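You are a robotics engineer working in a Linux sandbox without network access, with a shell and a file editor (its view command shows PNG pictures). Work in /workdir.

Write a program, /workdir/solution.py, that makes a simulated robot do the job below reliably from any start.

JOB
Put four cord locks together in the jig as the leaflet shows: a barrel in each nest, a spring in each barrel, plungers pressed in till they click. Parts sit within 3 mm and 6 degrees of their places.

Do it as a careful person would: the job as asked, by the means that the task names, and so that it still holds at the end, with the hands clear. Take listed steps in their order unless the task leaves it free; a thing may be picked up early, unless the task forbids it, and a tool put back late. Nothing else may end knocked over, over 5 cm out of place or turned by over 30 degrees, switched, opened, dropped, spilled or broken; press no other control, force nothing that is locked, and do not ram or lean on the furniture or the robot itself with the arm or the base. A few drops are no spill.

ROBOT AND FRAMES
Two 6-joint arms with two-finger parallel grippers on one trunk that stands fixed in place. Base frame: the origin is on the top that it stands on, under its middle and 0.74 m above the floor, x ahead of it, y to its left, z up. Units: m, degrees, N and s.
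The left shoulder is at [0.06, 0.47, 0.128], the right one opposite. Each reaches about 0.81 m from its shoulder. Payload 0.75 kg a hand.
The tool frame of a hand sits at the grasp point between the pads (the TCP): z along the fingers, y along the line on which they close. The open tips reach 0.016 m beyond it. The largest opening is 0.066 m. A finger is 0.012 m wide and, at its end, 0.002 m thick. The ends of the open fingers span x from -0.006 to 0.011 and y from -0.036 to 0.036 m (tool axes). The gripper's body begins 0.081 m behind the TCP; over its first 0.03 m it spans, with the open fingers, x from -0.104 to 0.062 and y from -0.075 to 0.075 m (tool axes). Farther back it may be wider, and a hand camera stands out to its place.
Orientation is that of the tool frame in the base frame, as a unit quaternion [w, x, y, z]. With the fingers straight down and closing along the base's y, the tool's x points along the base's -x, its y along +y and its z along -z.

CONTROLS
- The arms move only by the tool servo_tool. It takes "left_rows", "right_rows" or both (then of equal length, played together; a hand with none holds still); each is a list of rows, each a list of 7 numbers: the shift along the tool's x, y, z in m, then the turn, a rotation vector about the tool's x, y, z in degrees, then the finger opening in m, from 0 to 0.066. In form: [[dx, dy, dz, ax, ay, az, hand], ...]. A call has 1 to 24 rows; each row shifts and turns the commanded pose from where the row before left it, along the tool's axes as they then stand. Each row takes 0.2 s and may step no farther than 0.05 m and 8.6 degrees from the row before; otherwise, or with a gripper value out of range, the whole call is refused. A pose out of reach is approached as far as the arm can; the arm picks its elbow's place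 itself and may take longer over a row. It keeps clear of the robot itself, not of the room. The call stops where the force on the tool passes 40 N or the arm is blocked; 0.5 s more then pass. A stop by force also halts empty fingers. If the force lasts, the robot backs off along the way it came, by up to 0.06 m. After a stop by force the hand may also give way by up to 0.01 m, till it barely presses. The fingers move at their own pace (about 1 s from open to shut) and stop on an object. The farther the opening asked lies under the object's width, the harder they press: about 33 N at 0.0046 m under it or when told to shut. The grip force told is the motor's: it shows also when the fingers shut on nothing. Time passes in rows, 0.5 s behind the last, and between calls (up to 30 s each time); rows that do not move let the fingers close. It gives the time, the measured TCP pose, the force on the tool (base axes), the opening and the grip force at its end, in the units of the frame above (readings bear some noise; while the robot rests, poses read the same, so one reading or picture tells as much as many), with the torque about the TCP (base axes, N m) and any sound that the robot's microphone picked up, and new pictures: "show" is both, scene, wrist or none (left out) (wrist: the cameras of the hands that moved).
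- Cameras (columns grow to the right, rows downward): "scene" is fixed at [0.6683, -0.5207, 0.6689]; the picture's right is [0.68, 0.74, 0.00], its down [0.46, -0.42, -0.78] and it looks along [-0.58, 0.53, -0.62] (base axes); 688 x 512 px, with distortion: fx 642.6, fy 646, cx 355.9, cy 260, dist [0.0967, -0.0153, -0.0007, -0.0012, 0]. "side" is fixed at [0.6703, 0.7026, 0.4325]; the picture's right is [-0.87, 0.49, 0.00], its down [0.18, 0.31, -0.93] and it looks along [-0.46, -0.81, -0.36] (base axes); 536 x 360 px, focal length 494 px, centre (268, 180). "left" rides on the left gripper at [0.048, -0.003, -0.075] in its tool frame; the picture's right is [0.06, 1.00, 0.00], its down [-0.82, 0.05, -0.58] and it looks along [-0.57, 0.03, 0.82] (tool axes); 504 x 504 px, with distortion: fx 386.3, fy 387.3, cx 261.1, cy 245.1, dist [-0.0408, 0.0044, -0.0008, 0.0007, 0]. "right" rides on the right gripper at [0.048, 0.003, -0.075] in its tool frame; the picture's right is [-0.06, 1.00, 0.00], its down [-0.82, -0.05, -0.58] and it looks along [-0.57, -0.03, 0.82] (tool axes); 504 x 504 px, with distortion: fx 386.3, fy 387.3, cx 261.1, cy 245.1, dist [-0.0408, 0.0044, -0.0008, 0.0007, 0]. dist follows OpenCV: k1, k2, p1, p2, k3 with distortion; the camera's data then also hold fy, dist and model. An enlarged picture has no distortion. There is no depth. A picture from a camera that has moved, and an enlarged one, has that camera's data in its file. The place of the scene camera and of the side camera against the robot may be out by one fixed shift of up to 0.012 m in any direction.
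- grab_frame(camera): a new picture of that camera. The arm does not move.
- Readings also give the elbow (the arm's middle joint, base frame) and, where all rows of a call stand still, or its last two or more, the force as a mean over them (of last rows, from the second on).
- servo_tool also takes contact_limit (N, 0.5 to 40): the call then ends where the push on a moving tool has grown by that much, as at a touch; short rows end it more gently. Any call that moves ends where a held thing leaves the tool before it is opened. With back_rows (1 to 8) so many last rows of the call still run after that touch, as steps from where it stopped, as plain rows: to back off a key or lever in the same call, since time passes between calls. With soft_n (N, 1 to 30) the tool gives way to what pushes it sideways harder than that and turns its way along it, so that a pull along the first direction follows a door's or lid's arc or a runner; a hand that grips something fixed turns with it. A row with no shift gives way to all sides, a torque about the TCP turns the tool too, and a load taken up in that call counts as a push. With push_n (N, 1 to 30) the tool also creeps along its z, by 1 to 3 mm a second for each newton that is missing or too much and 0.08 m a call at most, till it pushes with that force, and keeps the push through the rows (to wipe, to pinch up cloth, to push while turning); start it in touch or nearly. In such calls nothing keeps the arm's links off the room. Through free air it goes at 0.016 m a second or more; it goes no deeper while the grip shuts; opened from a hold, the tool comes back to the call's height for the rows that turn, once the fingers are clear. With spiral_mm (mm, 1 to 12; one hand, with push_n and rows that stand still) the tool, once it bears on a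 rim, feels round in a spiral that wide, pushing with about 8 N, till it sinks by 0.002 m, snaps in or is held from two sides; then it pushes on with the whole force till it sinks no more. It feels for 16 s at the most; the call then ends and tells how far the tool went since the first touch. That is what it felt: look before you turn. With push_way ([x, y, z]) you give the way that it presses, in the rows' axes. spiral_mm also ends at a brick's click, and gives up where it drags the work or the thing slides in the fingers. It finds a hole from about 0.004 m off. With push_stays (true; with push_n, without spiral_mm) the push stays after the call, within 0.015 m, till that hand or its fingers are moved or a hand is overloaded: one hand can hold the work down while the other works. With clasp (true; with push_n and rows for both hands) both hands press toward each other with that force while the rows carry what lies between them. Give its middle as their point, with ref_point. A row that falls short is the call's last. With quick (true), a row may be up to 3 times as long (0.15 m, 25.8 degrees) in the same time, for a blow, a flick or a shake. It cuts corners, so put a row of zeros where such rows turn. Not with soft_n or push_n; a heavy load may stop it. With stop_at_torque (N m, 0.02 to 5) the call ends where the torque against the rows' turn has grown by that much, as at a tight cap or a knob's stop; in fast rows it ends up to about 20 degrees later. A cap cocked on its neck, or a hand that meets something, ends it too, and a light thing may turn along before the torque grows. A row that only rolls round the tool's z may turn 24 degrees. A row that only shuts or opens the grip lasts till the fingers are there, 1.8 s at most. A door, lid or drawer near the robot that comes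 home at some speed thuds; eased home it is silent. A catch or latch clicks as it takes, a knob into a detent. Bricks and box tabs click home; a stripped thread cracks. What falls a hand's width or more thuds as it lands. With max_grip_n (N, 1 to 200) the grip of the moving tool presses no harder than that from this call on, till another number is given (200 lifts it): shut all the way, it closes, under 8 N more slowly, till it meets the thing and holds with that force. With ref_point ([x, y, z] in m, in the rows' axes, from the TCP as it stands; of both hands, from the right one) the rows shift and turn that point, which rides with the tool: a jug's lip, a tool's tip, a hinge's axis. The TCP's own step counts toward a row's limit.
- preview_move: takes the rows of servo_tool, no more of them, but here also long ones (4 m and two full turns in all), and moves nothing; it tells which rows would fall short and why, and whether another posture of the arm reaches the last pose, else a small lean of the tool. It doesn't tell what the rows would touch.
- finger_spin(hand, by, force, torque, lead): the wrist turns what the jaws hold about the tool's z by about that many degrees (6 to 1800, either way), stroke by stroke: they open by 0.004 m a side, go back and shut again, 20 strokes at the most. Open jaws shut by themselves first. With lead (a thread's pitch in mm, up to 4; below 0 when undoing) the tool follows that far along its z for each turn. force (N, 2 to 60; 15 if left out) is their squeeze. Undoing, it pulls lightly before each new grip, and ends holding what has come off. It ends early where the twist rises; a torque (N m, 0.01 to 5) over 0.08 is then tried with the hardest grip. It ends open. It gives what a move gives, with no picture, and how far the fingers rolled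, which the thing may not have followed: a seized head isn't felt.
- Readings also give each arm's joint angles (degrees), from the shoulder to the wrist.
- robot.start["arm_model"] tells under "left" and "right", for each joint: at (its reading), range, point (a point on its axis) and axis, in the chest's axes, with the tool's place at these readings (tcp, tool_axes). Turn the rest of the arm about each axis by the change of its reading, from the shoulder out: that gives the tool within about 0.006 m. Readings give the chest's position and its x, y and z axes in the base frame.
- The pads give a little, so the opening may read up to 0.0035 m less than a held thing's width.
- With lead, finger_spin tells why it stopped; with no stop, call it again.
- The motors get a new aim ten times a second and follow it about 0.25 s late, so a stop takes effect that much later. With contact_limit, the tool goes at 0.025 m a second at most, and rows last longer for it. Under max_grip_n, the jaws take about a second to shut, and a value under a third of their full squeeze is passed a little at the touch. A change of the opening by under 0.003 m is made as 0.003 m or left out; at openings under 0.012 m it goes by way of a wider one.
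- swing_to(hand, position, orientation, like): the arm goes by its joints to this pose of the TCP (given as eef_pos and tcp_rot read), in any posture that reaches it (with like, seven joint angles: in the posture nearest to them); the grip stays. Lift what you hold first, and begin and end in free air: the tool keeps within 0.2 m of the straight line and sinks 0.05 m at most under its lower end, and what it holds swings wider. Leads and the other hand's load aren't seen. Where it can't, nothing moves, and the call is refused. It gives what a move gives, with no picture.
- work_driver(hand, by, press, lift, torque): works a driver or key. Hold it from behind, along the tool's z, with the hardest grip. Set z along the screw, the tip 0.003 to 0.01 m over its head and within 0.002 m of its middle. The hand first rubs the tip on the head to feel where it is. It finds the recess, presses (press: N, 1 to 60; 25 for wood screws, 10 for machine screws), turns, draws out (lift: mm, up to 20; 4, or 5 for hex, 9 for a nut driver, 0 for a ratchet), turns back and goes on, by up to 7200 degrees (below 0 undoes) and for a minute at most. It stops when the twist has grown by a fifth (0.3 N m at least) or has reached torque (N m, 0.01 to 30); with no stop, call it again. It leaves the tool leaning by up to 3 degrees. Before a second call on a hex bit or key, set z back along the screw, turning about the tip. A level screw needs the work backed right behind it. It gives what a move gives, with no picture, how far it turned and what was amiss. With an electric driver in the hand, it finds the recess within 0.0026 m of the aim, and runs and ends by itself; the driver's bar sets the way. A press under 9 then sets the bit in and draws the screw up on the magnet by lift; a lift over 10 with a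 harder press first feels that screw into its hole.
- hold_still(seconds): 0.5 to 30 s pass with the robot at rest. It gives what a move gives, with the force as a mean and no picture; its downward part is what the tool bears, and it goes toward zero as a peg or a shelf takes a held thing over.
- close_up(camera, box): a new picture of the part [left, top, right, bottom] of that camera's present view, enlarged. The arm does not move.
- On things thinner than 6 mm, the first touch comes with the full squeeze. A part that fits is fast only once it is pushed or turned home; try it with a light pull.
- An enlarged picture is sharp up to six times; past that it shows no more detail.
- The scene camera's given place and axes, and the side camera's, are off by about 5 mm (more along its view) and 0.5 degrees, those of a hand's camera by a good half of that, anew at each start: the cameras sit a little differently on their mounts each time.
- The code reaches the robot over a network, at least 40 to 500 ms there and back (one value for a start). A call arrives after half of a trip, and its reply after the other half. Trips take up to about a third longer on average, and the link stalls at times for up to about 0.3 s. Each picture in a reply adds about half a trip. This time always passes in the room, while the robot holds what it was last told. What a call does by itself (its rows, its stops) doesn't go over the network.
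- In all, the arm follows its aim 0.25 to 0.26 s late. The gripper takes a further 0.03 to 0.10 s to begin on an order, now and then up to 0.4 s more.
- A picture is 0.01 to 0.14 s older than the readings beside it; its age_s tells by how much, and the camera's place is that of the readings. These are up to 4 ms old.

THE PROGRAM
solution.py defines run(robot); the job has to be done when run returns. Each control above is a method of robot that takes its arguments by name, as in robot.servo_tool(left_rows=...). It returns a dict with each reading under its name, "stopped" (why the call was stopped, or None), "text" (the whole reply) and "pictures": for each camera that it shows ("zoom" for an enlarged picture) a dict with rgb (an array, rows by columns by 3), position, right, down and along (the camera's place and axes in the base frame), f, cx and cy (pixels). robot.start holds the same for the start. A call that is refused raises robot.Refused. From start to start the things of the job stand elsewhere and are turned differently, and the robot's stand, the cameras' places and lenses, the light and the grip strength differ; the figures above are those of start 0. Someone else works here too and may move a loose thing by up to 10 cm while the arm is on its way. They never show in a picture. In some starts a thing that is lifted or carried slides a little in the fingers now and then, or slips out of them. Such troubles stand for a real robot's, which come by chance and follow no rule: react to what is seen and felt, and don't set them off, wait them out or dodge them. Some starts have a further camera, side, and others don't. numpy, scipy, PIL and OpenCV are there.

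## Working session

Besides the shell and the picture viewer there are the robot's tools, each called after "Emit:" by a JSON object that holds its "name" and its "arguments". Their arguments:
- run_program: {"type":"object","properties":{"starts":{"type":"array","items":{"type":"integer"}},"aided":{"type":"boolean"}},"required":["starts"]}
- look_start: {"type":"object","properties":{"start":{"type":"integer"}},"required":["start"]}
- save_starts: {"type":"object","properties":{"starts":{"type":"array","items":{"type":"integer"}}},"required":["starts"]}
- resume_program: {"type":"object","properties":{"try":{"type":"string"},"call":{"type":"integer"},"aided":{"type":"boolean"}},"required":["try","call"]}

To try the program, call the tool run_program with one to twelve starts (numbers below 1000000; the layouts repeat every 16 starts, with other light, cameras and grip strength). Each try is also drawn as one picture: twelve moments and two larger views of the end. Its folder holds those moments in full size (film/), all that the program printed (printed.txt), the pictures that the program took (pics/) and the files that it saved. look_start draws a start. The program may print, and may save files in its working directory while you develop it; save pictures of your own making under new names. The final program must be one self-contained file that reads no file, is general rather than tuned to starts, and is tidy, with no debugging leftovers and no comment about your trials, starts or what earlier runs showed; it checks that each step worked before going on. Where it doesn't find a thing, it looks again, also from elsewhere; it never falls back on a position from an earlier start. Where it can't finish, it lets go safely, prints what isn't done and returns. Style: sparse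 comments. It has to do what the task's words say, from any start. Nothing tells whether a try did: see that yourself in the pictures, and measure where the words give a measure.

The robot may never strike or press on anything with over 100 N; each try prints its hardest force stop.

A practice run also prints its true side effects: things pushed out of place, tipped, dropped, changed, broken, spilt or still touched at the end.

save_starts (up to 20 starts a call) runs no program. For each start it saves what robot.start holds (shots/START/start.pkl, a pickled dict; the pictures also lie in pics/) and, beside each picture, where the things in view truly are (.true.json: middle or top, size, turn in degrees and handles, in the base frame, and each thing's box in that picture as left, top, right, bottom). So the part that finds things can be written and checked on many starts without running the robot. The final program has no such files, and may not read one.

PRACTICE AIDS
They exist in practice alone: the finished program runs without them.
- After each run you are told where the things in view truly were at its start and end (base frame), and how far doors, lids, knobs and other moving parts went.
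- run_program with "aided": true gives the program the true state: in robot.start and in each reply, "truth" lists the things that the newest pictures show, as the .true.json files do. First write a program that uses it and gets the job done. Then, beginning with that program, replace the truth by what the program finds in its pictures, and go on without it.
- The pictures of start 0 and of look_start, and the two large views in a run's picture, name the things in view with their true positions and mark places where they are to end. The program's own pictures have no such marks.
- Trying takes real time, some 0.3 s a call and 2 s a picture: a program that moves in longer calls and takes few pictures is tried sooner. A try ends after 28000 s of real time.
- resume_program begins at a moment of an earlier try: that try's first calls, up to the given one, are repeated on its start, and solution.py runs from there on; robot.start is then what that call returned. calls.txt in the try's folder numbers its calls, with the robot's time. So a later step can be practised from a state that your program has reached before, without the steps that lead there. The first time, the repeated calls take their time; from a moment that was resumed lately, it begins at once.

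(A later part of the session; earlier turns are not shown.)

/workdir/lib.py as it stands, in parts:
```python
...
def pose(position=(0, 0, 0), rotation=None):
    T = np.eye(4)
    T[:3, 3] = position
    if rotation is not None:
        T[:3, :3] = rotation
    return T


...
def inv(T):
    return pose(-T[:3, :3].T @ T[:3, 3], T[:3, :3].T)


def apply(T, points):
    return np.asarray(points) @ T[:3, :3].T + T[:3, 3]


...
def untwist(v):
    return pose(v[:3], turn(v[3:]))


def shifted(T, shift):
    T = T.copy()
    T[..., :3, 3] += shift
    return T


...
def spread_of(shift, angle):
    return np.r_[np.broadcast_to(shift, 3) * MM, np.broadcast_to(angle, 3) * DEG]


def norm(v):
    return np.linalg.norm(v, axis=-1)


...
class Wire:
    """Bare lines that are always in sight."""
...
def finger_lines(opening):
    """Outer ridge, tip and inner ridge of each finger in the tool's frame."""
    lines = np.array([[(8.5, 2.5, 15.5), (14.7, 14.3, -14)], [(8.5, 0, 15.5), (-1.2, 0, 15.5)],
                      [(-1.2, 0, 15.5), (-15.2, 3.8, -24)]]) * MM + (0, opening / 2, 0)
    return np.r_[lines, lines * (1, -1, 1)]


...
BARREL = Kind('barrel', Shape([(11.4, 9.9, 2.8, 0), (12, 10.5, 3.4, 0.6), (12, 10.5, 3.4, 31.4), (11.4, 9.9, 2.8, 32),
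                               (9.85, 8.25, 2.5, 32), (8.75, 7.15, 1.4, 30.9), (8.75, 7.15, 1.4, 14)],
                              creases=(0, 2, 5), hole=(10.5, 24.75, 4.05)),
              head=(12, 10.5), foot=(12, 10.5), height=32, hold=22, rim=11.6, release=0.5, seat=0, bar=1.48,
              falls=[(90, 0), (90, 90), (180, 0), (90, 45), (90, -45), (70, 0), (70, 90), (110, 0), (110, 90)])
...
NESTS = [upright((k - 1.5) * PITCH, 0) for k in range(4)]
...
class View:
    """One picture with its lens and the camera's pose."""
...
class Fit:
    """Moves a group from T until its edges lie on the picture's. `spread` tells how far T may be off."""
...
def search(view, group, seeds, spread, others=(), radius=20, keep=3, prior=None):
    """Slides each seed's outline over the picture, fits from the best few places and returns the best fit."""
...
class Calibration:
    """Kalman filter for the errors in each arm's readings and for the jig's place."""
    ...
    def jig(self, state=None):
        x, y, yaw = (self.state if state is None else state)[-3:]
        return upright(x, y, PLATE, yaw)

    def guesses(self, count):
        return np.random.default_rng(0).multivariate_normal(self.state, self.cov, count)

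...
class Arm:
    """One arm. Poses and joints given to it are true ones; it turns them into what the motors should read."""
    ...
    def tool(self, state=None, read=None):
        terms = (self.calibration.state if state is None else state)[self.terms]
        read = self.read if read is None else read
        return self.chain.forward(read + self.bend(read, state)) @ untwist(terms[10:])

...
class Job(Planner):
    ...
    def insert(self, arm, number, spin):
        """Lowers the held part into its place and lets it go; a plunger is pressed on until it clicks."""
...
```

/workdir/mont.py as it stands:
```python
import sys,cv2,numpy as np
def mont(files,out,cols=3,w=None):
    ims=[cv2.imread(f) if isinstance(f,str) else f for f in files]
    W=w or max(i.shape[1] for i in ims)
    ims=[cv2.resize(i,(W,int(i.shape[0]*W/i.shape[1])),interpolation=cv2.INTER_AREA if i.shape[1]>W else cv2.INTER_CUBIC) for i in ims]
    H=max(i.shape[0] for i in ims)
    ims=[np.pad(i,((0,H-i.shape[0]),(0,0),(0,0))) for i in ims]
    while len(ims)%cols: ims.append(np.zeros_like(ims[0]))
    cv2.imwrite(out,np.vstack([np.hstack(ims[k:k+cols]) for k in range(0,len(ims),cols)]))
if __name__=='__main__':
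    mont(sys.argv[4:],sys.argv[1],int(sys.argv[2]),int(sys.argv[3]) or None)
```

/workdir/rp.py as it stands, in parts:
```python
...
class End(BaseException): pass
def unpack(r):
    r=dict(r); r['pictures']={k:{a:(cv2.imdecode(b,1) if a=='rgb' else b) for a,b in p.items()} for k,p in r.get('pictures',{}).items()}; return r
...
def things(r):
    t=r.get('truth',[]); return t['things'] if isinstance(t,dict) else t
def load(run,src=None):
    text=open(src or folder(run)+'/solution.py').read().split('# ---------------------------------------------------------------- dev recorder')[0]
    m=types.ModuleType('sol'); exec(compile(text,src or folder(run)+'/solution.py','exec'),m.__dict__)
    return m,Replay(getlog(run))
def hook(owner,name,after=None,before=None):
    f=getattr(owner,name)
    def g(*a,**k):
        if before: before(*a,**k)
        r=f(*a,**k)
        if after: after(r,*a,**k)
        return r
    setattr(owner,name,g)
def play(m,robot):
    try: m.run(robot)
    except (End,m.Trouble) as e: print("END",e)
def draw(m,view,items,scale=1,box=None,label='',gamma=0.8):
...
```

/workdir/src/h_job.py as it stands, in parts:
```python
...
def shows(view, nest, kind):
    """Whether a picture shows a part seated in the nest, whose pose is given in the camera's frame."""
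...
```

Emit:
{"name": "run_program", "arguments": {"starts": [55,1005,1025,1011,1049,1006,1055,1019,1046,1016], "aided": true}}

```text
start 55: the program ran to its end; ended at 794 s after 585 calls; force stops 0; side effects: none; picture: runs/035_start55/film.png
truly, at the start (base frame, m): cord lock barrel middle [0.245, -0.272, 0.016], turned 63.0 degrees; steel spring middle [0.035, -0.216, 0.008], turned 118.0 degrees; cord lock barrel middle [0.265, -0.198, 0.016], turned 87.0 degrees; steel spring middle [0.169, -0.217, 0.008], turned 71.0 degrees; cord lock barrel middle [0.182, -0.26, 0.016], turned 60.0 degrees; steel spring middle [0.089, -0.256, 0.008], turned 119.0 degrees; cord lock barrel middle [0.285, -0.079, 0.016], turned 76.0 degrees; steel spring middle [0.135, -0.233, 0.008], turned 120.0 degrees; cord lock plunger middle [0.051, 0.153, 0.014], turned 108.0 degrees; cord lock plunger middle [0.229, 0.144, 0.014], turned 97.0 degrees; cord lock plunger middle [0.172, 0.2, 0.014], turned 89.0 degrees; cord lock plunger middle [0.217, 0.201, 0.014], turned 98.0 degrees
truly, at the end (base frame, m): cord lock barrel middle [0.126, -0.018, 0.026], turned -90.0 degrees; cord lock barrel middle [0.126, 0.038, 0.026], turned 90.0 degrees; cord lock barrel middle [0.126, -0.074, 0.026], turned -90.0 degrees; cord lock barrel middle [0.126, 0.094, 0.026], turned 90.0 degrees; cord lock plunger middle [0.126, 0.038, 0.043], turned 91.0 degrees; cord lock plunger middle [0.126, -0.074, 0.043], turned 90.0 degrees; cord lock plunger middle [0.126, -0.018, 0.043], turned 91.0 degrees; cord lock plunger middle [0.126, 0.094, 0.043], turned 91.0 degrees
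All four cord locks are put together.

start 1005: the program ran to its end; ended at 1909 s after 1071 calls; force stops 0; side effects: none; picture: runs/035_start1005/film.png
truly, at the start (base frame, m): cord lock barrel middle [0.284, -0.167, 0.016], turned 82.0 degrees; steel spring middle [-0.017, -0.203, 0.008], turned 123.0 degrees; cord lock barrel middle [0.206, -0.136, 0.016], turned 75.0 degrees; steel spring middle [0.159, -0.175, 0.008], turned 55.0 degrees; cord lock barrel middle [0.182, -0.263, 0.016], turned 99.0 degrees; steel spring middle [0.122, -0.286, 0.008], turned 114.0 degrees; cord lock barrel middle [0.228, -0.182, 0.016], turned 111.0 degrees; steel spring middle [0.034, -0.211, 0.008], turned 58.0 degrees; cord lock plunger middle [0.062, 0.15, 0.014], turned 106.0 degrees; cord lock plunger middle [0.172, 0.279, 0.014], turned 111.0 degrees; cord lock plunger middle [0.231, 0.133, 0.014], turned 74.0 degrees; cord lock plunger middle [0.191, 0.145, 0.014], turned 88.0 degrees
truly, at the end (base frame, m): cord lock barrel middle [0.126, 0.094, 0.026], turned 90.0 degrees; steel spring middle [0.126, -0.018, 0.021], turned 55.0 degrees; cord lock barrel middle [0.126, -0.018, 0.026], turned 90.0 degrees; cord lock barrel middle [0.126, -0.074, 0.026], turned 90.0 degrees; cord lock barrel middle [0.126, 0.038, 0.026], turned 90.0 degrees; steel spring middle [0.126, 0.093, 0.021], turned -135.0 degrees; cord lock plunger middle [0.126, 0.038, 0.043], turned 91.0 degrees; cord lock plunger middle [0.126, 0.094, 0.043], turned 91.0 degrees; cord lock plunger middle [0.126, -0.018, 0.043], turned 91.0 degrees; cord lock plunger middle [0.126, -0.074, 0.043], turned 89.0 degrees
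Stopped: no barrel could be put into nest 3
Not done: the barrel in nest 3, the spring in nest 3, the plunger in nest 3

start 1025: the program ran to its end; ended at 1005 s after 685 calls; force stops 0; side effects: none; picture: runs/035_start1025/film.png
truly, at the start (base frame, m): cord lock barrel middle [-0.001, 0.338, 0.016], turned -119.0 degrees; steel spring middle [0.056, 0.329, 0.008], turned -99.0 degrees; cord lock barrel middle [-0.018, 0.244, 0.016], turned -91.0 degrees; steel spring middle [0.253, 0.102, 0.008], turned -75.0 degrees; cord lock barrel middle [0.031, 0.188, 0.016], turned -95.0 degrees; steel spring middle [0.208, 0.333, 0.008], turned -79.0 degrees; cord lock barrel middle [0.086, 0.277, 0.016], turned -112.0 degrees; steel spring middle [0.264, 0.177, 0.008], turned -97.0 degrees; cord lock plunger middle [-0.002, -0.17, 0.014], turned -114.0 degrees; cord lock plunger middle [0.178, -0.098, 0.014], turned -92.0 degrees; cord lock plunger middle [0.276, -0.145, 0.014], turned -88.0 degrees; cord lock plunger middle [0.041, -0.09, 0.014], turned -58.0 degrees; shock cord reel middle [0.5, -0.43, 0.043], turned 30.0 degrees; shock cord reel middle [0.52, -0.31, 0.043], turned 154.0 degrees; leaflet middle [0.447, 0.153, 0.133], turned -79.0 degrees
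truly, at the end (base frame, m): cord lock barrel middle [0.124, 0.068, 0.026], turned 90.0 degrees; cord lock barrel middle [0.124, 0.124, 0.026], turned 90.0 degrees; cord lock barrel middle [0.124, -0.044, 0.026], turned 90.0 degrees; steel spring middle [0.124, 0.069, 0.021], turned 97.0 degrees; cord lock barrel middle [0.124, 0.012, 0.026], turned -90.0 degrees; cord lock plunger middle [0.124, 0.012, 0.043], turned -90.0 degrees; cord lock plunger middle [0.124, 0.124, 0.043], turned -91.0 degrees; cord lock plunger middle [0.124, 0.068, 0.043], turned -91.0 degrees; cord lock plunger middle [0.124, -0.044, 0.043], turned -91.0 degrees; shock cord reel middle [0.5, -0.43, 0.043], turned 30.0 degrees; shock cord reel middle [0.52, -0.31, 0.043], turned 154.0 degrees; leaflet middle [0.447, 0.153, 0.133], turned -79.0 degrees
All four cord locks are put together.

start 1011: the program ran to its end; ended at 864 s after 646 calls; force stops 0; side effects: none; picture: runs/035_start1011/film.png
truly, at the start (base frame, m): cord lock barrel middle [0.265, -0.283, 0.016], turned 96.0 degrees; steel spring middle [0.058, -0.191, 0.008], turned 62.0 degrees; cord lock barrel middle [0.27, -0.114, 0.016], turned 80.0 degrees; steel spring middle [0.044, -0.102, 0.008], turned 115.0 degrees; cord lock barrel middle [0.235, -0.21, 0.016], turned 64.0 degrees; steel spring middle [-0.034, -0.255, 0.008], turned 66.0 degrees; cord lock barrel middle [0.159, -0.159, 0.016], turned 97.0 degrees; steel spring middle [-0.019, -0.14, 0.008], turned 70.0 degrees; cord lock plunger middle [0.21, 0.202, 0.014], turned 120.0 degrees; cord lock plunger middle [0.191, 0.314, 0.014], turned 121.0 degrees; cord lock plunger middle [0.044, 0.221, 0.014], turned 85.0 degrees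; cord lock plunger middle [0.027, 0.289, 0.014], turned 79.0 degrees
truly, at the end (base frame, m): cord lock barrel middle [0.126, 0.038, 0.026], turned -90.0 degrees; steel spring middle [0.126, -0.017, 0.021], turned 0.0 degrees; cord lock barrel middle [0.126, -0.018, 0.026], turned -90.0 degrees; cord lock barrel middle [0.126, -0.074, 0.026], turned 90.0 degrees; cord lock barrel middle [0.126, 0.094, 0.026], turned -90.0 degrees; cord lock plunger middle [0.126, -0.074, 0.043], turned 89.0 degrees; cord lock plunger middle [0.126, 0.038, 0.043], turned 89.0 degrees; cord lock plunger middle [0.126, -0.018, 0.043], turned 91.0 degrees; cord lock plunger middle [0.126, 0.094, 0.043], turned -91.0 degrees
All four cord locks are put together.

start 1049: the program ran to its end; ended at 948 s after 616 calls; force stops 0; side effects: none; picture: runs/035_start1049/film.png
truly, at the start (base frame, m): cord lock barrel middle [0.124, 0.342, 0.016], turned -75.0 degrees; steel spring middle [0.097, 0.279, 0.008], turned -114.0 degrees; cord lock barrel middle [-0.023, 0.133, 0.016], turned -82.0 degrees; steel spring middle [0.261, 0.195, 0.008], turned -126.0 degrees; cord lock barrel middle [-0.001, 0.204, 0.016], turned -69.0 degrees; steel spring middle [0.263, 0.303, 0.008], turned -53.0 degrees; cord lock barrel middle [0.028, 0.114, 0.016], turned -50.0 degrees; steel spring middle [0.207, 0.105, 0.008], turned -77.0 degrees; cord lock plunger middle [0.193, -0.171, 0.014], turned -69.0 degrees; cord lock plunger middle [0.078, -0.235, 0.014], turned -114.0 degrees; cord lock plunger middle [0.022, -0.116, 0.014], turned -104.0 degrees; cord lock plunger middle [0.154, -0.266, 0.014], turned -63.0 degrees; shock cord reel middle [0.5, -0.43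, 0.043], turned 30.0 degrees; shock cord reel middle [0.52, -0.31, 0.043], turned 154.0 degrees
truly, at the end (base frame, m): cord lock barrel middle [0.124, 0.124, 0.026], turned -90.0 degrees; steel spring middle [0.125, 0.124, 0.021], turned -26.0 degrees; cord lock barrel middle [0.124, 0.068, 0.026], turned -90.0 degrees; cord lock barrel middle [0.124, 0.012, 0.026], turned -90.0 degrees; steel spring middle [0.125, 0.068, 0.021], turned 114.0 degrees; cord lock barrel middle [0.124, -0.044, 0.026], turned -90.0 degrees; cord lock plunger middle [0.124, 0.068, 0.043], turned -91.0 degrees; cord lock plunger middle [0.124, 0.012, 0.043], turned 90.0 degrees; cord lock plunger middle [0.124, -0.044, 0.043], turned 89.0 degrees; cord lock plunger middle [0.124, 0.124, 0.043], turned 89.0 degrees; shock cord reel middle [0.5, -0.43, 0.043], turned 30.0 degrees; shock cord reel middle [0.52, -0.31, 0.043], turned 154.0 degrees
All four cord locks are put together.

start 1006: the program ran to its end; ended at 1822 s after 990 calls; force stops 0; side effects: none; picture: runs/035_start1006/film.png
truly, at the start (base frame, m): cord lock barrel middle [0.199, -0.107, 0.016], turned 91.0 degrees; steel spring middle [-0.02, -0.238, 0.008], turned 105.0 degrees; cord lock barrel middle [0.301, -0.146, 0.016], turned 110.0 degrees; steel spring middle [0.014, -0.109, 0.008], turned 91.0 degrees; cord lock barrel middle [0.138, -0.232, 0.016], turned 110.0 degrees; steel spring middle [0.055, -0.111, 0.008], turned 79.0 degrees; cord lock barrel middle [0.186, -0.199, 0.016], turned 61.0 degrees; steel spring middle [0.091, -0.251, 0.008], turned 85.0 degrees; cord lock plunger middle [0.052, 0.124, 0.014], turned 111.0 degrees; cord lock plunger middle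 [0.143, 0.314, 0.014], turned 105.0 degrees; cord lock plunger middle [0.014, 0.079, 0.014], turned 111.0 degrees; cord lock plunger middle [0.21, 0.212, 0.014], turned 123.0 degrees
truly, at the end (base frame, m): cord lock barrel middle [0.126, 0.094, 0.026], turned 90.0 degrees; cord lock barrel middle [0.126, -0.018, 0.026], turned -90.0 degrees; steel spring middle [0.125, 0.038, 0.021], turned -160.0 degrees; cord lock barrel middle [0.126, -0.074, 0.026], turned 90.0 degrees; steel spring middle [0.126, 0.093, 0.021], turned 70.0 degrees; cord lock barrel middle [0.126, 0.038, 0.026], turned -90.0 degrees; cord lock plunger middle [0.126, -0.074, 0.043], turned 89.0 degrees; cord lock plunger middle [0.143, 0.314, 0.014], turned 105.0 degrees; cord lock plunger middle [0.014, 0.079, 0.014], turned 111.0 degrees; cord lock plunger middle [0.126, -0.018, 0.043], turned 91.0 degrees
Stopped: no barrel could be put into nest 2
Not done: the barrel in nest 2, the spring in nest 2, the plunger in nest 2, the plunger in nest 3, the plunger in nest 4

start 1055: the program ran to its end; ended at 816 s after 645 calls; force stops 0; side effects: none; picture: runs/035_start1055/film.png
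truly, at the start (base frame, m): cord lock barrel middle [0.284, -0.261, 0.016], turned 104.0 degrees; steel spring middle [0.137, -0.277, 0.008], turned 125.0 degrees; cord lock barrel middle [0.207, -0.089, 0.016], turned 60.0 degrees; steel spring middle [0.097, -0.229, 0.008], turned 98.0 degrees; cord lock barrel middle [0.284, -0.184, 0.016], turned 47.0 degrees; steel spring middle [0.005, -0.285, 0.008], turned 60.0 degrees; cord lock barrel middle [0.257, -0.087, 0.016], turned 61.0 degrees; steel spring middle [-0.02, -0.206, 0.008], turned 92.0 degrees; cord lock plunger middle [0.046, 0.094, 0.014], turned 115.0 degrees; cord lock plunger middle [0.2, 0.293, 0.014], turned 121.0 degrees; cord lock plunger middle [0.191, 0.198, 0.014], turned 71.0 degrees; cord lock plunger middle [0.146, 0.19, 0.014], turned 100.0 degrees
truly, at the end (base frame, m): cord lock barrel middle [0.126, -0.074, 0.026], turned -90.0 degrees; cord lock barrel middle [0.126, 0.094, 0.026], turned 90.0 degrees; cord lock barrel middle [0.126, 0.038, 0.026], turned 90.0 degrees; cord lock barrel middle [0.126, -0.018, 0.026], turned -90.0 degrees; cord lock plunger middle [0.126, 0.038, 0.043], turned 91.0 degrees; cord lock plunger middle [0.126, 0.094, 0.043], turned 91.0 degrees; cord lock plunger middle [0.126, -0.074, 0.043], turned 89.0 degrees; cord lock plunger middle [0.126, -0.018, 0.043], turned -90.0 degrees
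All four cord locks are put together.

start 1019: the program ran to its end; ended at 753 s after 605 calls; force stops 0; side effects: none; picture: runs/035_start1019/film.png
truly, at the start (base frame, m): cord lock barrel middle [0.268, -0.228, 0.016], turned 61.0 degrees; steel spring middle [0.065, -0.149, 0.008], turned 65.0 degrees; cord lock barrel middle [0.21, -0.094, 0.016], turned 120.0 degrees; steel spring middle [0.07, -0.191, 0.008], turned 64.0 degrees; cord lock barrel middle [0.147, -0.271, 0.016], turned 87.0 degrees; steel spring middle [-0.01, -0.144, 0.008], turned 66.0 degrees; cord lock barrel middle [0.045, -0.099, 0.016], turned 97.0 degrees; steel spring middle [-0.026, -0.071, 0.008], turned 107.0 degrees; cord lock plunger middle [0.061, 0.232, 0.014], turned 70.0 degrees; cord lock plunger middle [0.227, 0.159, 0.014], turned 117.0 degrees; cord lock plunger middle [-0.004, 0.131, 0.014], turned 71.0 degrees; cord lock plunger middle [0.226, 0.264, 0.014], turned 100.0 degrees
truly, at the end (base frame, m): cord lock barrel middle [0.126, -0.074, 0.026], turned 90.0 degrees; steel spring middle [0.127, 0.095, 0.021], turned 135.0 degrees; cord lock barrel middle [0.126, 0.094, 0.026], turned 90.0 degrees; steel spring middle [0.126, -0.019, 0.021], turned 170.0 degrees; cord lock barrel middle [0.126, 0.038, 0.026], turned -90.0 degrees; steel spring middle [0.125, 0.037, 0.021], turned -104.0 degrees; cord lock barrel middle [0.126, -0.018, 0.026], turned -90.0 degrees; steel spring middle [0.125, -0.074, 0.021], turned -78.0 degrees; cord lock plunger middle [0.126, 0.094, 0.043], turned 90.0 degrees; cord lock plunger middle [0.126, -0.074, 0.043], turned 90.0 degrees; cord lock plunger middle [0.126, -0.018, 0.043], turned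 91.0 degrees; cord lock plunger middle [0.126, 0.038, 0.043], turned 90.0 degrees
All four cord locks are put together.

start 1046: the program ran to its end; ended at 924 s after 601 calls; force stops 0; side effects: none; picture: runs/035_start1046/film.png
truly, at the start (base frame, m): cord lock barrel middle [0.259, -0.132, 0.016], turned 118.0 degrees; steel spring middle [0.1, -0.271, 0.008], turned 127.0 degrees; cord lock barrel middle [0.307, -0.151, 0.016], turned 134.0 degrees; steel spring middle [0.205, -0.062, 0.008], turned 82.0 degrees; cord lock barrel middle [0.245, -0.226, 0.016], turned 96.0 degrees; steel spring middle [-0.032, -0.167, 0.008], turned 106.0 degrees; cord lock barrel middle [0.134, -0.201, 0.016], turned 93.0 degrees; steel spring middle [0.066, -0.239, 0.008], turned 55.0 degrees; cord lock plunger middle [0.248, 0.205, 0.014], turned 117.0 degrees; cord lock plunger middle [0.036, 0.233, 0.014], turned 82.0 degrees; cord lock plunger middle [0.162, 0.203, 0.014], turned 68.0 degrees; cord lock plunger middle [0.169, 0.295, 0.014], turned 123.0 degrees
truly, at the end (base frame, m): cord lock barrel middle [0.126, 0.094, 0.026], turned -90.0 degrees; cord lock barrel middle [0.126, -0.074, 0.026], turned -90.0 degrees; steel spring middle [0.126, 0.094, 0.021], turned 156.0 degrees; cord lock barrel middle [0.126, -0.018, 0.026], turned 90.0 degrees; steel spring middle [0.126, 0.038, 0.021], turned -82.0 degrees; cord lock barrel middle [0.126, 0.038, 0.026], turned 90.0 degrees; cord lock plunger middle [0.126, -0.018, 0.043], turned 91.0 degrees; cord lock plunger middle [0.126, 0.038, 0.043], turned 89.0 degrees; cord lock plunger middle [0.126, -0.074, 0.043], turned -91.0 degrees; cord lock plunger middle [0.126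, 0.094, 0.043], turned 90.0 degrees
All four cord locks are put together.

start 1016: the program ran to its end; ended at 971 s after 611 calls; force stops 0; side effects: none; picture: runs/035_start1016/film.png
truly, at the start (base frame, m): cord lock barrel middle [0.032, 0.321, 0.016], turned -99.0 degrees; steel spring middle [0.184, 0.283, 0.008], turned -55.0 degrees; cord lock barrel middle [-0.012, 0.21, 0.016], turned -88.0 degrees; steel spring middle [0.041, 0.164, 0.008], turned -73.0 degrees; cord lock barrel middle [0.134, 0.342, 0.016], turned -96.0 degrees; steel spring middle [0.184, 0.352, 0.008], turned -72.0 degrees; cord lock barrel middle [0.033, 0.117, 0.016], turned -51.0 degrees; steel spring middle [0.147, 0.283, 0.008], turned -55.0 degrees; cord lock plunger middle [0.063, -0.162, 0.014], turned -115.0 degrees; cord lock plunger middle [0.022, -0.23, 0.014], turned -77.0 degrees; cord lock plunger middle [0.112, -0.181, 0.014], turned -89.0 degrees; cord lock plunger middle [0.2, -0.129, 0.014], turned -62.0 degrees; shock cord reel middle [0.5, -0.43, 0.043], turned 30.0 degrees; shock cord reel middle [0.52, -0.31, 0.043], turned 154.0 degrees; leaflet middle [0.385, 0.064, 0.133], turned -83.0 degrees
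truly, at the end (base frame, m): cord lock barrel middle [0.124, 0.068, 0.026], turned 90.0 degrees; steel spring middle [0.123, 0.068, 0.021], turned 149.0 degrees; cord lock barrel middle [0.124, 0.012, 0.026], turned -90.0 degrees; cord lock barrel middle [0.124, 0.124, 0.026], turned -90.0 degrees; cord lock barrel middle [0.124, -0.044, 0.026], turned 90.0 degrees; cord lock plunger middle [0.124, 0.068, 0.043], turned -91.0 degrees; cord lock plunger middle [0.124, -0.044, 0.043], turned -91.0 degrees; cord lock plunger middle [0.124, 0.012, 0.043], turned -89.0 degrees; cord lock plunger middle [0.124, 0.124, 0.043], turned -91.0 degrees; shock cord reel middle [0.5, -0.43, 0.043], turned 30.0 degrees; shock cord reel middle [0.52, -0.31, 0.043], turned 154.0 degrees; leaflet middle [0.385, 0.064, 0.133], turned -83.0 degrees
All four cord locks are put together.
```

```bash
cd /workdir; for r in 1005 1006; do echo == $r; grep -v "lower\|centre\|load" runs/035_start$r/notes.txt | awk '/insert plunger/{f=1} f' | head -48 | cut -c1-90 | paste - - | column -t -s$'\t'; done
```

```text
== 1005
== 1006bash: column: command not found
bash: column: command not found
```

```bash
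cd /workdir && cat > tmp/jigs.py <<'EOF'
import glob,sys,numpy as np
for r in sorted(glob.glob('/workdir/runs/%s_*'%sys.argv[1])):
    rows=[l.split() for l in open(r+'/notes.txt') if l.startswith('   jig')]
    out=r.split('start')[1].rjust(5)
    for h in('left','right'):
        out+='  | '+h[0]
        for lo,hi in((0,0),(1,8),(9,12)):
            v=[float(x[3]) for x in rows if x[1]==h and x[3]!='None' and int(x[4])>=90 and lo<=int(x[5])<=hi and float(x[3])>0.38]
            out+=' [%s]'%(' '.join('%.2f'%q for q in np.percentile(v,[0,50,100])) if v else '-'.center(14))
    print(out, 'troubles',sum(l.startswith('TROUBLE') for l in open(r+'/notes.txt')))
EOF
./py tmp/jigs.py 035; grep -h TROUBLE runs/035_*/notes.txt | sort | uniq -c; cat tmp/collect2.py; ls tmp/vs2 | wc -l; cat tmp/pres5.py
```

```text
 1005  | l [0.74 0.79 0.83] [0.63 0.63 0.63] [0.46 0.56 0.77]  | r [0.82 0.90 0.93] [0.70 0.75 0.82] [0.65 0.68 0.77] troubles 0
 1006  | l [0.74 0.79 0.82] [0.47 0.63 0.73] [0.47 0.50 0.56]  | r [0.84 0.90 0.93] [0.62 0.74 0.85] [      -       ] troubles 0
 1011  | l [0.81 0.91 0.94] [0.79 0.79 0.79] [0.65 0.71 0.75]  | r [0.71 0.78 0.84] [0.58 0.63 0.75] [      -       ] troubles 0
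 1016  | l [0.77 0.80 0.86] [0.60 0.68 0.74] [0.61 0.61 0.61]  | r [0.90 0.91 0.92] [      -       ] [0.67 0.69 0.76] troubles 1
 1019  | l [0.85 0.89 0.92] [0.70 0.70 0.70] [0.61 0.66 0.77]  | r [0.76 0.81 0.89] [0.54 0.63 0.74] [      -       ] troubles 1
 1025  | l [0.79 0.83 0.87] [0.60 0.69 0.88] [0.60 0.60 0.60]  | r [0.52 0.72 0.80] [0.64 0.64 0.64] [0.53 0.57 0.63] troubles 1
 1046  | l [0.78 0.87 0.89] [0.64 0.64 0.71] [0.62 0.65 0.69]  | r [0.79 0.82 0.84] [0.57 0.68 0.78] [      -       ] troubles 0
 1049  | l [0.84 0.88 0.92] [0.67 0.71 0.85] [      -       ]  | r [0.65 0.77 0.81] [0.60 0.60 0.60] [0.55 0.58 0.65] troubles 0
 1055  | l [0.57 0.76 0.83] [0.69 0.70 0.71] [0.55 0.62 0.72]  | r [0.89 0.90 0.96] [0.72 0.81 0.87] [0.74 0.78 0.82] troubles 0
   55  | l [0.73 0.80 0.84] [0.65 0.65 0.65] [0.54 0.57 0.61]  | r [0.86 0.89 0.93] [0.67 0.73 0.80] [      -       ] troubles 1
      2 TROUBLE the barrel is not where it was seen
      2 TROUBLE the plunger is not where it was seen
from rp import *
import sys,os
os.makedirs('tmp/vs2',exist_ok=True)
for run in sys.argv[1:]:
    m,robot=load(run); m.note=lambda *a:None
    robot.log=robot.log[:520] if run=='016_start12' else robot.log
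    D=[]; G={}; S=[]
    def add(r,s,view,sure=True):
        if not sure: return
        pixels, sharp = s.shown(view, view.pose, s.cells.reshape(-1, 3))
        pixels, sharp = pixels.reshape(*s.bare.shape, 2), sharp.reshape(s.bare.shape)
        G['g']=G.get('g',False)|m.ndimage.binary_opening((m.sample(m.table_mask(view).astype(np.float32), pixels) > 0.9) & (sharp > 0))
    def bef(s,arm,view,*a,**k):
        jig=m.inv(view.pose)@s.calibration.jig(); taken=np.zeros_like(view.blind)
        for shape,T in [(shape,jig@place) for shape,place in s.jig_group()]+s.in_hand(arm): taken|=m.silhouette(view,shape,T)
        D.append(dict(run=run,n=robot.n,pic=robot.log[robot.n][2]['pictures'][arm.name],final=view.pose.copy(),blind=np.packbits(view.blind),taken=np.packbits(cv2.dilate(taken,m.disc(7))),
                      truth=things(robot.last),known=[(p.kind.name,p.T.copy(),p.distance) for p in s.parts],jig=s.calibration.jig(),green=G['g'].copy(),bare=s.room.bare.copy()))
    def sj(r,s,arm,view):
        S.append(dict(run=run,n=robot.n,pic=robot.log[robot.n][2]['pictures'][arm.name],final=view.pose.copy(),blind=np.packbits(view.blind),T=None if r is None else r.T.copy(),
                      filled=[[k.name for k in f] for f in s.filled],truth=things(robot.last),load=arm.load and (arm.load.name,m.inv(arm.mount)@arm.hold),by=sys._getframe(2).f_code.co_name,jig=s.calibration.jig()))
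    hook(m.Bench,'see_parts',before=bef); hook(m.Room,'add',after=add); hook(m.Bench,'see_jig',after=sj)
    try: play(m,robot)
    except Exception as e: print('ERR',e)
    print(run,len(D),len(S),robot.n,len(robot.log),flush=True); pickle.dump((D,S),open(f'tmp/vs2/{run}.pkl','wb'))
10
from rp import *
import lib as m, collections
sys.path.insert(0,'tmp'); import pres
m.note=lambda *a:None
R=pickle.load(open('tmp/pres.pkl','rb')); S={}
for f in glob.glob('tmp/vs2/*.pkl'):
    for d in pickle.load(open(f,'rb'))[1]: S[d['run'],d['n']]=d
c=collections.Counter()
for r in R:
    d=S[r[5],r[6]]; x=m.shows(pres.mk(d),d['T']@m.NESTS[r[7]],pres.K[r[0]]); c[r[0],r[1],bool(x),r[3]>=(25 if r[0]=='spring' else 60)]+=1
for k in sorted(c): print(k,c[k])
```

```bash
cd /workdir && for r in 1005 1006; do echo == $r; grep -v "lower\|centre\|load\|grip" runs/035_start$r/notes.txt | awk '/insert plunger/{f=1} f' | head -60 | cut -c1-44 | paste - - - ; done
```

```text
== 1005
insert plunger left 0 21.2994 21.5 8.7917 15	pressed 1	   jig left 11 0.6227 351 9
   seated plunger 0.6091 140	fill plunger 1 [4.34 0.34 0.26]	   jig left 12 0.5719 936 9
insert plunger left 1 21.501 21.5 10.875 0.7	pressed 1	   jig left 13 0.5471 1041 10
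   jig left 13 0.5715 583 10	   seated plunger 0.5724 154	fill plunger 2 [4.09 0.41]
   jig left 14 0.5753 908 10	insert plunger left 2 22.0808 21.5 11.1582 1	pressed 1
   jig left 15 0.5218 1054 11	   jig left 15 0.5585 806 11	   seated plunger 0.5061 151
fill plunger 3 [4.09]	   jig left 16 0.6439 631 11	insert plunger left 3 22.0474 21.5 10.9197 2
pressed 1	   jig left 17 0.5762 760 12	   seated plunger 0.5687 148
   jig left 18 0.5679 760 12	   seated plunger 0.0 0	   jig left 19 0.5449 311 12
   jig left 19 0.5556 320 12	   seated plunger 0.5786 142	   jig left 20 0.5128 317 12
   jig left 20 0.5421 654 12	   jig left 20 0.498 920 12	   jig left 20 0.5574 515 12
   seated plunger 0.6093 163	   jig left 21 0.5766 498 12	   seated plunger 0.0 0
   jig left 22 0.5279 855 12	   jig left 22 0.5468 740 12	   jig left 22 0.5301 549 12
GONE plunger 2	   jig left 22 0.5163 449 11	   jig left 22 0.5135 760 11
   jig left 22 0.5231 465 11	   jig left 22 0.4978 439 11	GONE spring 2
   jig left 22 0.4966 440 10	   jig left 22 0.5163 769 10	   jig left 22 0.5392 702 10
   jig left 22 0.5051 459 10	GONE barrel 2	   jig left 22 0.5418 346 9
   jig left 22 0.5787 682 9	   seated plunger 0.6311 164	fill barrel 2 []
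   jig left 23 0.5602 563 9	   jig left 24 0.5672 651 9	   jig left 25 0.5004 682 9
fill barrel 2 []	   jig left 25 0.5283 696 9	   jig left 25 0.4929 700 9
== 1006
insert plunger left 0 21.4086 21.5 7.9452 15	pressed 1	   jig left 10 0.5645 360 9
   seated plunger 0.6076 142	fill plunger 1 [4.15 7.1  0.37]	   jig left 11 0.5589 985 9
insert plunger left 1 21.6499 21.5 12.0656 0	pressed 1	   jig left 12 0.5217 1099 10
   jig left 12 0.5414 581 10	   jig left 12 0.4991 608 10	   jig left 12 0.4971 951 10
GONE plunger 1	   jig left 12 0.4768 875 9	   jig left 12 0.4829 528 9
   jig left 12 0.4827 513 9	   jig left 12 0.4739 846 9	GONE spring 1
   jig left 12 0.4793 847 8	   jig left 12 0.4929 501 8	   jig left 12 0.4972 465 8
   jig left 12 0.4678 848 8	GONE barrel 1	fill barrel 1 []
   jig right 25 0.6984 679 7	   jig right 26 0.7042 649 7	   jig right 27 0.7064 612 7
fill barrel 1 []	   jig right 28 0.7396 672 7	   jig right 29 0.7539 573 7
   jig right 30 0.6926 408 7	fill barrel 1 []	   jig right 31 0.6982 492 7
   jig right 32 0.7378 240 7	   jig right 33 0.7744 482 7	fill barrel 1 []
   jig right 34 None None 7	   jig right 34 None None 7	   jig right 34 None None 7
   jig left 12 None None 7	   jig left 12 0.6489 158 7	   jig left 13 None None 7
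fill barrel 1 []	   jig right 34 0.761 201 7	   jig right 35 0.6805 656 7
   jig right 36 0.823 359 7	   jig right 37 0.8282 357 7	   seated barrel 0.5215 49
   jig right 38 0.6163 527 7	   seated barrel 0.4686 149	   jig right 39 0.66 460 7
   seated barrel 0.4318 129	   jig right 40 0.72 529 7	   seated barrel 0.4466 153
fill barrel 1 []	   jig right 41 0.7213 383 7	   jig right 42 None None 7
   jig right 42 0.7047 556 7	fill barrel 1 []	   jig right 43 0.7419 447 7
```

```bash
cd /workdir && mkdir -p tmp/vs4 && cat > tmp/collect4.py <<'EOF'
"""every see_jig call: picture, expected pose, accepted fit, what is believed and truly filled"""
from rp import *
import sys,os
for run in sys.argv[1:]:
    m,robot=load(run); m.note=lambda *a:None
    S=[]; G={}
    def bj(s,arm,view):
        G['exp']=m.inv(arm.tool()@arm.mount)@s.calibration.jig(); G['sight']=arm.sightings
        G['seeds']=[m.inv(arm.tool(st)@arm.mount)@s.calibration.jig(st) for st in s.calibration.guesses(30)]
    def sj(r,s,arm,view):
        f=sys._getframe(2)
        S.append(dict(run=run,n=robot.n,arm=arm.name,pic=robot.log[robot.n][2]['pictures'][arm.name],final=view.pose.copy(),blind=np.packbits(view.blind),T=None if r is None else r.T.copy(),
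                      sup=r and r.support,exp=G['exp'],seeds=G['seeds'],sight=G['sight'],number=f.f_locals.get('number'),kind=getattr(f.f_locals.get('kind'),'name',None),
                      filled=[[k.name for k in f] for f in s.filled],truth=things(robot.last),load=arm.load and (arm.load.name,m.inv(arm.mount)@arm.hold),by=f.f_code.co_name,jig=s.calibration.jig()))
        if any(len(a)<len(b) for a,b in zip(S[-1]['filled'],S[max(len(S)-2,0)]['filled'])): S.pop(); raise End('struck off')
    hook(m.Bench,'see_jig',before=bj,after=sj)
    try: play(m,robot)
    except Exception as e: print('ERR',e)
    print(run,len(S),robot.n,len(robot.log),flush=True); pickle.dump(S,open(f'tmp/vs4/{run}.pkl','wb'))
EOF
(./py tmp/collect4.py 035_start1005 035_start55 035_start1025 035_start1011 035_start1016 > tmp/c4a.txt 2>&1 &) ; ./py tmp/collect4.py 035_start1006 035_start1049 035_start1055 035_start1019 035_start1046 > tmp/c4b.txt 2>&1; sleep 20; cat tmp/c4a.txt tmp/c4b.txt
```

```text
END struck off
035_start1005 59 616 1072
All four cord locks are put together.
035_start55 49 585 586
All four cord locks are put together.
035_start1025 62 685 686
All four cord locks are put together.
035_start1011 53 646 647
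END struck off
035_start1006 43 517 991
All four cord locks are put together.
035_start1049 50 616 617
All four cord locks are put together.
035_start1055 61 645 646
All four cord locks are put together.
035_start1019 55 605 606
All four cord locks are put together.
035_start1046 51 601 602
```

```bash
cd /workdir; cat > tmp/jfit.py <<'EOF'
from rp import *
import lib as m
m.note=lambda *a:None
K={k.name:k for k in m.KINDS}
def mk(d):
    v=m.View(unpack({'pictures':{'a':d['pic']}})['pictures']['a']); v.pose=d['final']; v.blind=np.unpackbits(d['blind']).reshape(504,504); return v
def grp(d): return [(m.NEST,n) for n in m.NESTS]+[(K[k].shape,m.shifted(n,m.UP*K[k].seat)) for n,f in zip(m.NESTS,d['filled']) for k in f if k!='spring']
def oth(d): return [(K[d['load'][0]].shape,d['load'][1])] if d['load'] else []
if __name__=='__main__':
    rng=np.random.default_rng(0); out=[]
    for run in sys.argv[1:]:
        S=pickle.load(open('tmp/vs4/035_start%s.pkl'%run,'rb'))
        for d in S:
            if d['sight']<3 or d['by'] not in('seated','see_nest') or sum(map(len,d['filled']))<4 or rng.random()>0.55: continue
            v=mk(d); g=grp(d); sp=m.spread_of(10,3)
            f=m.search(v,g,[d['exp']],sp,oth(d),30)
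            if not f: continue
            spot=m.NESTS[d['number']][:3,3]+m.UP*0.03
            wrong=[]
            for _ in range(8):
                w=m.Fit(v,g,f.T@m.untwist(rng.normal(size=6)*m.spread_of(4,2)),sp,oth(d))
                wrong.append((m.norm(m.apply(w.T,spot)-m.apply(f.T,spot))*1e3,w.support))
            out.append((run,d['arm'],sum(map(len,d['filled'])),f.support,f.count,m.norm(m.apply(d['exp'],spot)-m.apply(f.T,spot))*1e3,wrong))
    pickle.dump(out,open('tmp/jfit_%s.pkl'%sys.argv[1],'wb'))
EOF
(./py tmp/jfit.py 1005 55 1025 1011 1016 &) ; time ./py tmp/jfit.py 1006 1049 1055 1019 1046; sleep 25; cat > tmp/jfit2.py <<'EOF'
import pickle,glob,numpy as np
R=sum((pickle.load(open(f,'rb')) for f in glob.glob('/workdir/tmp/jfit_*.pkl')),[])
print(len(R),'right fits',np.percentile([r[3] for r in R],[0,5,25,50,100]).round(2),'off from expected mm',np.percentile([r[5] for r in R],[50,90,100]).round(1))
W=np.array([(e,s,s/r[3]) for r in R for e,s in r[6]])
for lo,hi in((0,.5),(.5,1),(1,2),(2,4),(4,99)):
    w=W[(W[:,0]>=lo)&(W[:,0]<hi)]; print('off %.1f-%.1f mm'%(lo,hi),len(w),'support',np.percentile(w[:,1],[50,90,99,100]).round(2),'share of right',np.percentile(w[:,2],[50,90,99,100]).round(2))
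EOF
./py tmp/jfit2.py
```

```text
135 right fits [0.5  0.54 0.58 0.65 0.84] off from expected mm [0.6 1.2 4.9]
off 0.0-0.5 mm 51 support [0.64 0.72 0.81 0.84] share of right [1.   1.   1.01 1.01]
off 0.5-1.0 mm 19 support [0.49 0.58 0.67 0.68] share of right [0.83 0.95 1.   1.  ]
off 1.0-2.0 mm 21 support [0.44 0.56 0.58 0.59] share of right [0.76 0.84 0.96 0.98]
off 2.0-4.0 mm 148 support [0.38 0.49 0.59 0.63] share of right [0.59 0.76 0.9  0.95]
off 4.0-99.0 mm 841 support [0.3  0.41 0.5  0.56] share of right [0.47 0.63 0.78 0.91]
real	0m37.476s
user	0m36.155s
sys	0m0.414s
```

```bash
cd /workdir && cat > tmp/marg.py <<'EOF'
import glob,sys,numpy as np
for r in sorted(glob.glob('/workdir/runs/%s_*'%sys.argv[1])):
    L=[l.split() for l in open(r+'/notes.txt')]
    g=[k for k,l in enumerate(L) if l and l[0]=='GONE']; L=L[:g[0]] if g else L
    f=lambda v:' '.join('%.2f'%x for x in sorted(v)[:5])
    print(r.split('start')[1].rjust(5),'| barrel',f(float(l[2]) for l in L if l[:2]==['seated','barrel'] and int(l[3])>=60),
      '| plunger',f(float(l[2]) for l in L if l[:2]==['seated','plunger'] and int(l[3])>=60),
      '| ring',f(float(l[1]) for l in L if l[0]=='ring'),'| load',f(float(l[2]) for l in L if l[0]=='load'),'| wedge',f([-float(l[2]) for l in L if l[0]=='wedge'])[:11])
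EOF
./py tmp/marg.py 035; cat > tmp/fing.py <<'EOF'
import sys,glob,pickle,numpy as np
sys.path.insert(0,'/workdir'); import lib as m
out=[]
for d in glob.glob('/workdir/shots/*'):
    st=pickle.load(open(d+'/start.pkl','rb'))
    class R: start=st
    for h in('left','right'):
        a=m.Arm(R,h,m.Calibration()); v=m.View(st['pictures'][h])
        group,given=[(m.Wire(m.finger_lines(a.opening)),np.eye(4))],m.inv(a.mount)
        fit=m.search(v,group,[m.shifted(given,given[:3,3]*f) for f in np.linspace(-.14,.14,15)],m.spread_of(3,.3),radius=35,prior=given)
        out.append((round(fit.support,2),d.split('/')[-1],h))
print('finger fits',sorted(out)[:10],np.median([o[0] for o in out]))
EOF
./py tmp/fing.py
```

```text
 1005 | barrel 0.78 0.79 0.81 0.81 | plunger 0.51 0.57 0.57 0.58 0.61 | ring 0.34 0.35 0.36 0.56 | load 0.57 0.59 0.61 0.66 0.68 | wedge -0.10 -0.05
 1006 | barrel 0.81 0.83 0.85 0.85 | plunger 0.61 | ring 0.25 0.35 0.43 0.54 | load 0.60 0.62 0.66 0.75 0.79 | wedge -0.20 -0.19
 1011 | barrel 0.69 0.69 0.71 0.71 | plunger 0.67 0.71 0.71 0.75 0.76 | ring 0.24 0.31 0.32 0.39 | load 0.52 0.65 0.65 0.66 0.68 | wedge -0.18 -0.14
 1016 | barrel 0.58 0.64 0.68 0.68 0.73 | plunger 0.55 0.73 0.73 0.73 0.74 | ring 0.54 0.60 0.68 0.76 | load 0.56 0.61 0.61 0.65 0.66 | wedge -0.45 -0.13
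 1019 | barrel 0.67 0.69 0.70 0.73 | plunger 0.61 0.64 0.66 0.67 0.69 | ring 0.11 0.26 0.28 0.28 0.31 | load 0.55 0.63 0.64 0.65 0.65 | wedge -0.20 -0.18
 1025 | barrel 0.34 0.34 0.38 0.58 0.68 | plunger 0.54 0.55 0.62 0.62 0.62 | ring 0.56 0.72 0.74 0.80 | load 0.61 0.64 0.66 0.68 0.69 | wedge -0.14 -0.08
 1046 | barrel 0.72 0.72 0.76 0.76 | plunger 0.63 0.63 0.69 0.69 0.70 | ring 0.38 0.48 0.50 0.67 | load 0.52 0.55 0.58 0.63 0.66 | wedge -0.24 -0.12
 1049 | barrel 0.60 0.72 0.73 0.74 0.85 | plunger 0.59 0.59 0.60 0.60 0.68 | ring 0.51 0.67 0.74 0.77 | load 0.52 0.63 0.66 0.66 0.67 | wedge -0.38 -0.12
 1055 | barrel 0.71 0.80 0.81 0.87 | plunger 0.51 0.52 0.52 0.53 0.54 | ring 0.40 0.48 0.52 0.63 | load 0.59 0.62 0.65 0.68 0.77 | wedge -0.40 -0.11
   55 | barrel 0.74 0.76 0.77 0.78 | plunger 0.45 0.46 0.59 0.60 0.62 | ring 0.27 0.30 0.41 0.42 | load 0.60 0.61 0.62 0.65 0.68 | wedge -0.09 -0.08
finger fits [(0.8, '8', 'left'), (0.81, '1042', 'right'), (0.82, '1034', 'left'), (0.84, '9', 'right'), (0.86, '1038', 'right'), (0.87, '1011', 'right'), (0.87, '1033', 'right'), (0.87, '1049', 'right'), (0.87, '1052', 'left'), (0.88, '1004', 'left')] 0.98
```

```bash
cd /workdir && for r in 1025 1049 1055 1011; do echo == $r; awk '$1=="jig" && $6==0 {printf "%s%s:%.2f/%s ", substr($2,1,1),$3,$4,$5}' runs/035_start$r/notes.txt; echo; done; grep -v "lower\|centre\|load\|grip" runs/035_start1025/notes.txt | grep -B6 -A6 "seated barrel 0.3" | cut -c1-60 | head -30; cat > tmp/b25.py <<'EOF'
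from rp import *
sys.path.insert(0,'tmp'); from jfit import *
ims=[]
for d in pickle.load(open('tmp/vs4/035_start1025.pkl','rb')):
    if d['by']=='seated' and d['kind']=='barrel' and d['T'] is not None:
        v=mk(d); T=d['T']@m.NESTS[d['number']]
        f=m.Fit(v,[(m.BARREL.shape,np.eye(4))],T,m.spread_of(1,1),[(m.NEST,T)])
        ims.append(draw(m,v,[([(m.BARREL.shape,np.eye(4))],f.T,[(m.NEST,T)])],3,'auto','%d n%d %.2f %s'%(d['n'],d['number'],f.support,m.shows(v,T,m.BARREL))))
mont(ims,'tmp/o.png',4,380)
EOF
./py tmp/b25.py
```

```text
== 1025
l0:0.79/297 l1:0.79/481 l2:0.82/298 l3:0.86/504 l4:0.83/387 l5:0.87/527 r0:0.74/414 r1:0.76/503 r2:0.52/376 r2:0.80/469 r3:0.72/422 r4:0.76/511 r5:0.64/298 r6:0.72/169 r7:0.00/None r7:0.58/185 l6:0.81/316 l7:0.87/177 l8:0.90/39 l8:0.79/158 l9:0.85/348 
== 1049
l0:0.84/312 l1:0.87/472 l2:0.87/435 l3:0.92/427 l4:0.85/386 l5:0.89/509 r0:0.65/423 r0:0.80/380 r1:0.79/505 r2:0.79/421 r3:0.81/456 r4:0.72/414 r5:0.79/494 r6:0.68/383 r7:0.75/183 r8:0.93/14 r8:0.76/209 l6:0.88/151 l7:0.86/287 l8:0.96/60 l8:0.92/276 l9:0.90/346 
== 1055
l0:0.79/330 l1:0.76/453 l2:0.78/439 l3:0.82/468 l4:0.83/366 l5:0.75/506 r0:0.90/397 r1:0.89/497 r2:0.90/305 r3:0.92/466 r4:0.93/301 r5:0.91/472 r6:0.90/404 r7:0.89/262 r8:0.90/59 r8:0.96/291 l6:0.57/252 l7:0.77/254 l8:0.00/None l8:0.66/269 l9:0.74/383 
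== 1011
l0:0.81/312 l1:0.88/485 l2:0.88/426 l3:0.94/500 l4:0.92/301 l5:0.89/483 r0:0.83/414 r1:0.78/513 r2:0.79/348 r3:0.77/470 r4:0.84/310 r5:0.81/487 r6:0.78/469 r7:0.71/231 r8:0.77/362 r9:0.83/182 l6:0.93/181 l7:0.93/184 l8:0.89/232 l9:0.92/291 r10:0.75/146 
   jig right 8 None None 3
   jig right 8 0.6449 187 3
   jig right 9 None None 3
fill barrel 3 [inf]
   jig left 19 None None 3
   jig left 19 0.6887 664 3
   seated barrel 0.3405 136
   jig left 20 0.7184 634 3
   seated barrel 0.3426 114
   jig left 21 0.77 473 3
   seated barrel 0.3805 153
fill barrel 3 [6.04]
   jig left 22 0.768 442 3
insert barrel left 3 0.806 0.5 6.1089 17.3276 118.2617
   jig left 23 0.6811 740 4
   seated barrel 0.679 163
fill spring 0 [0.97 6.33 1.   2.48]
```

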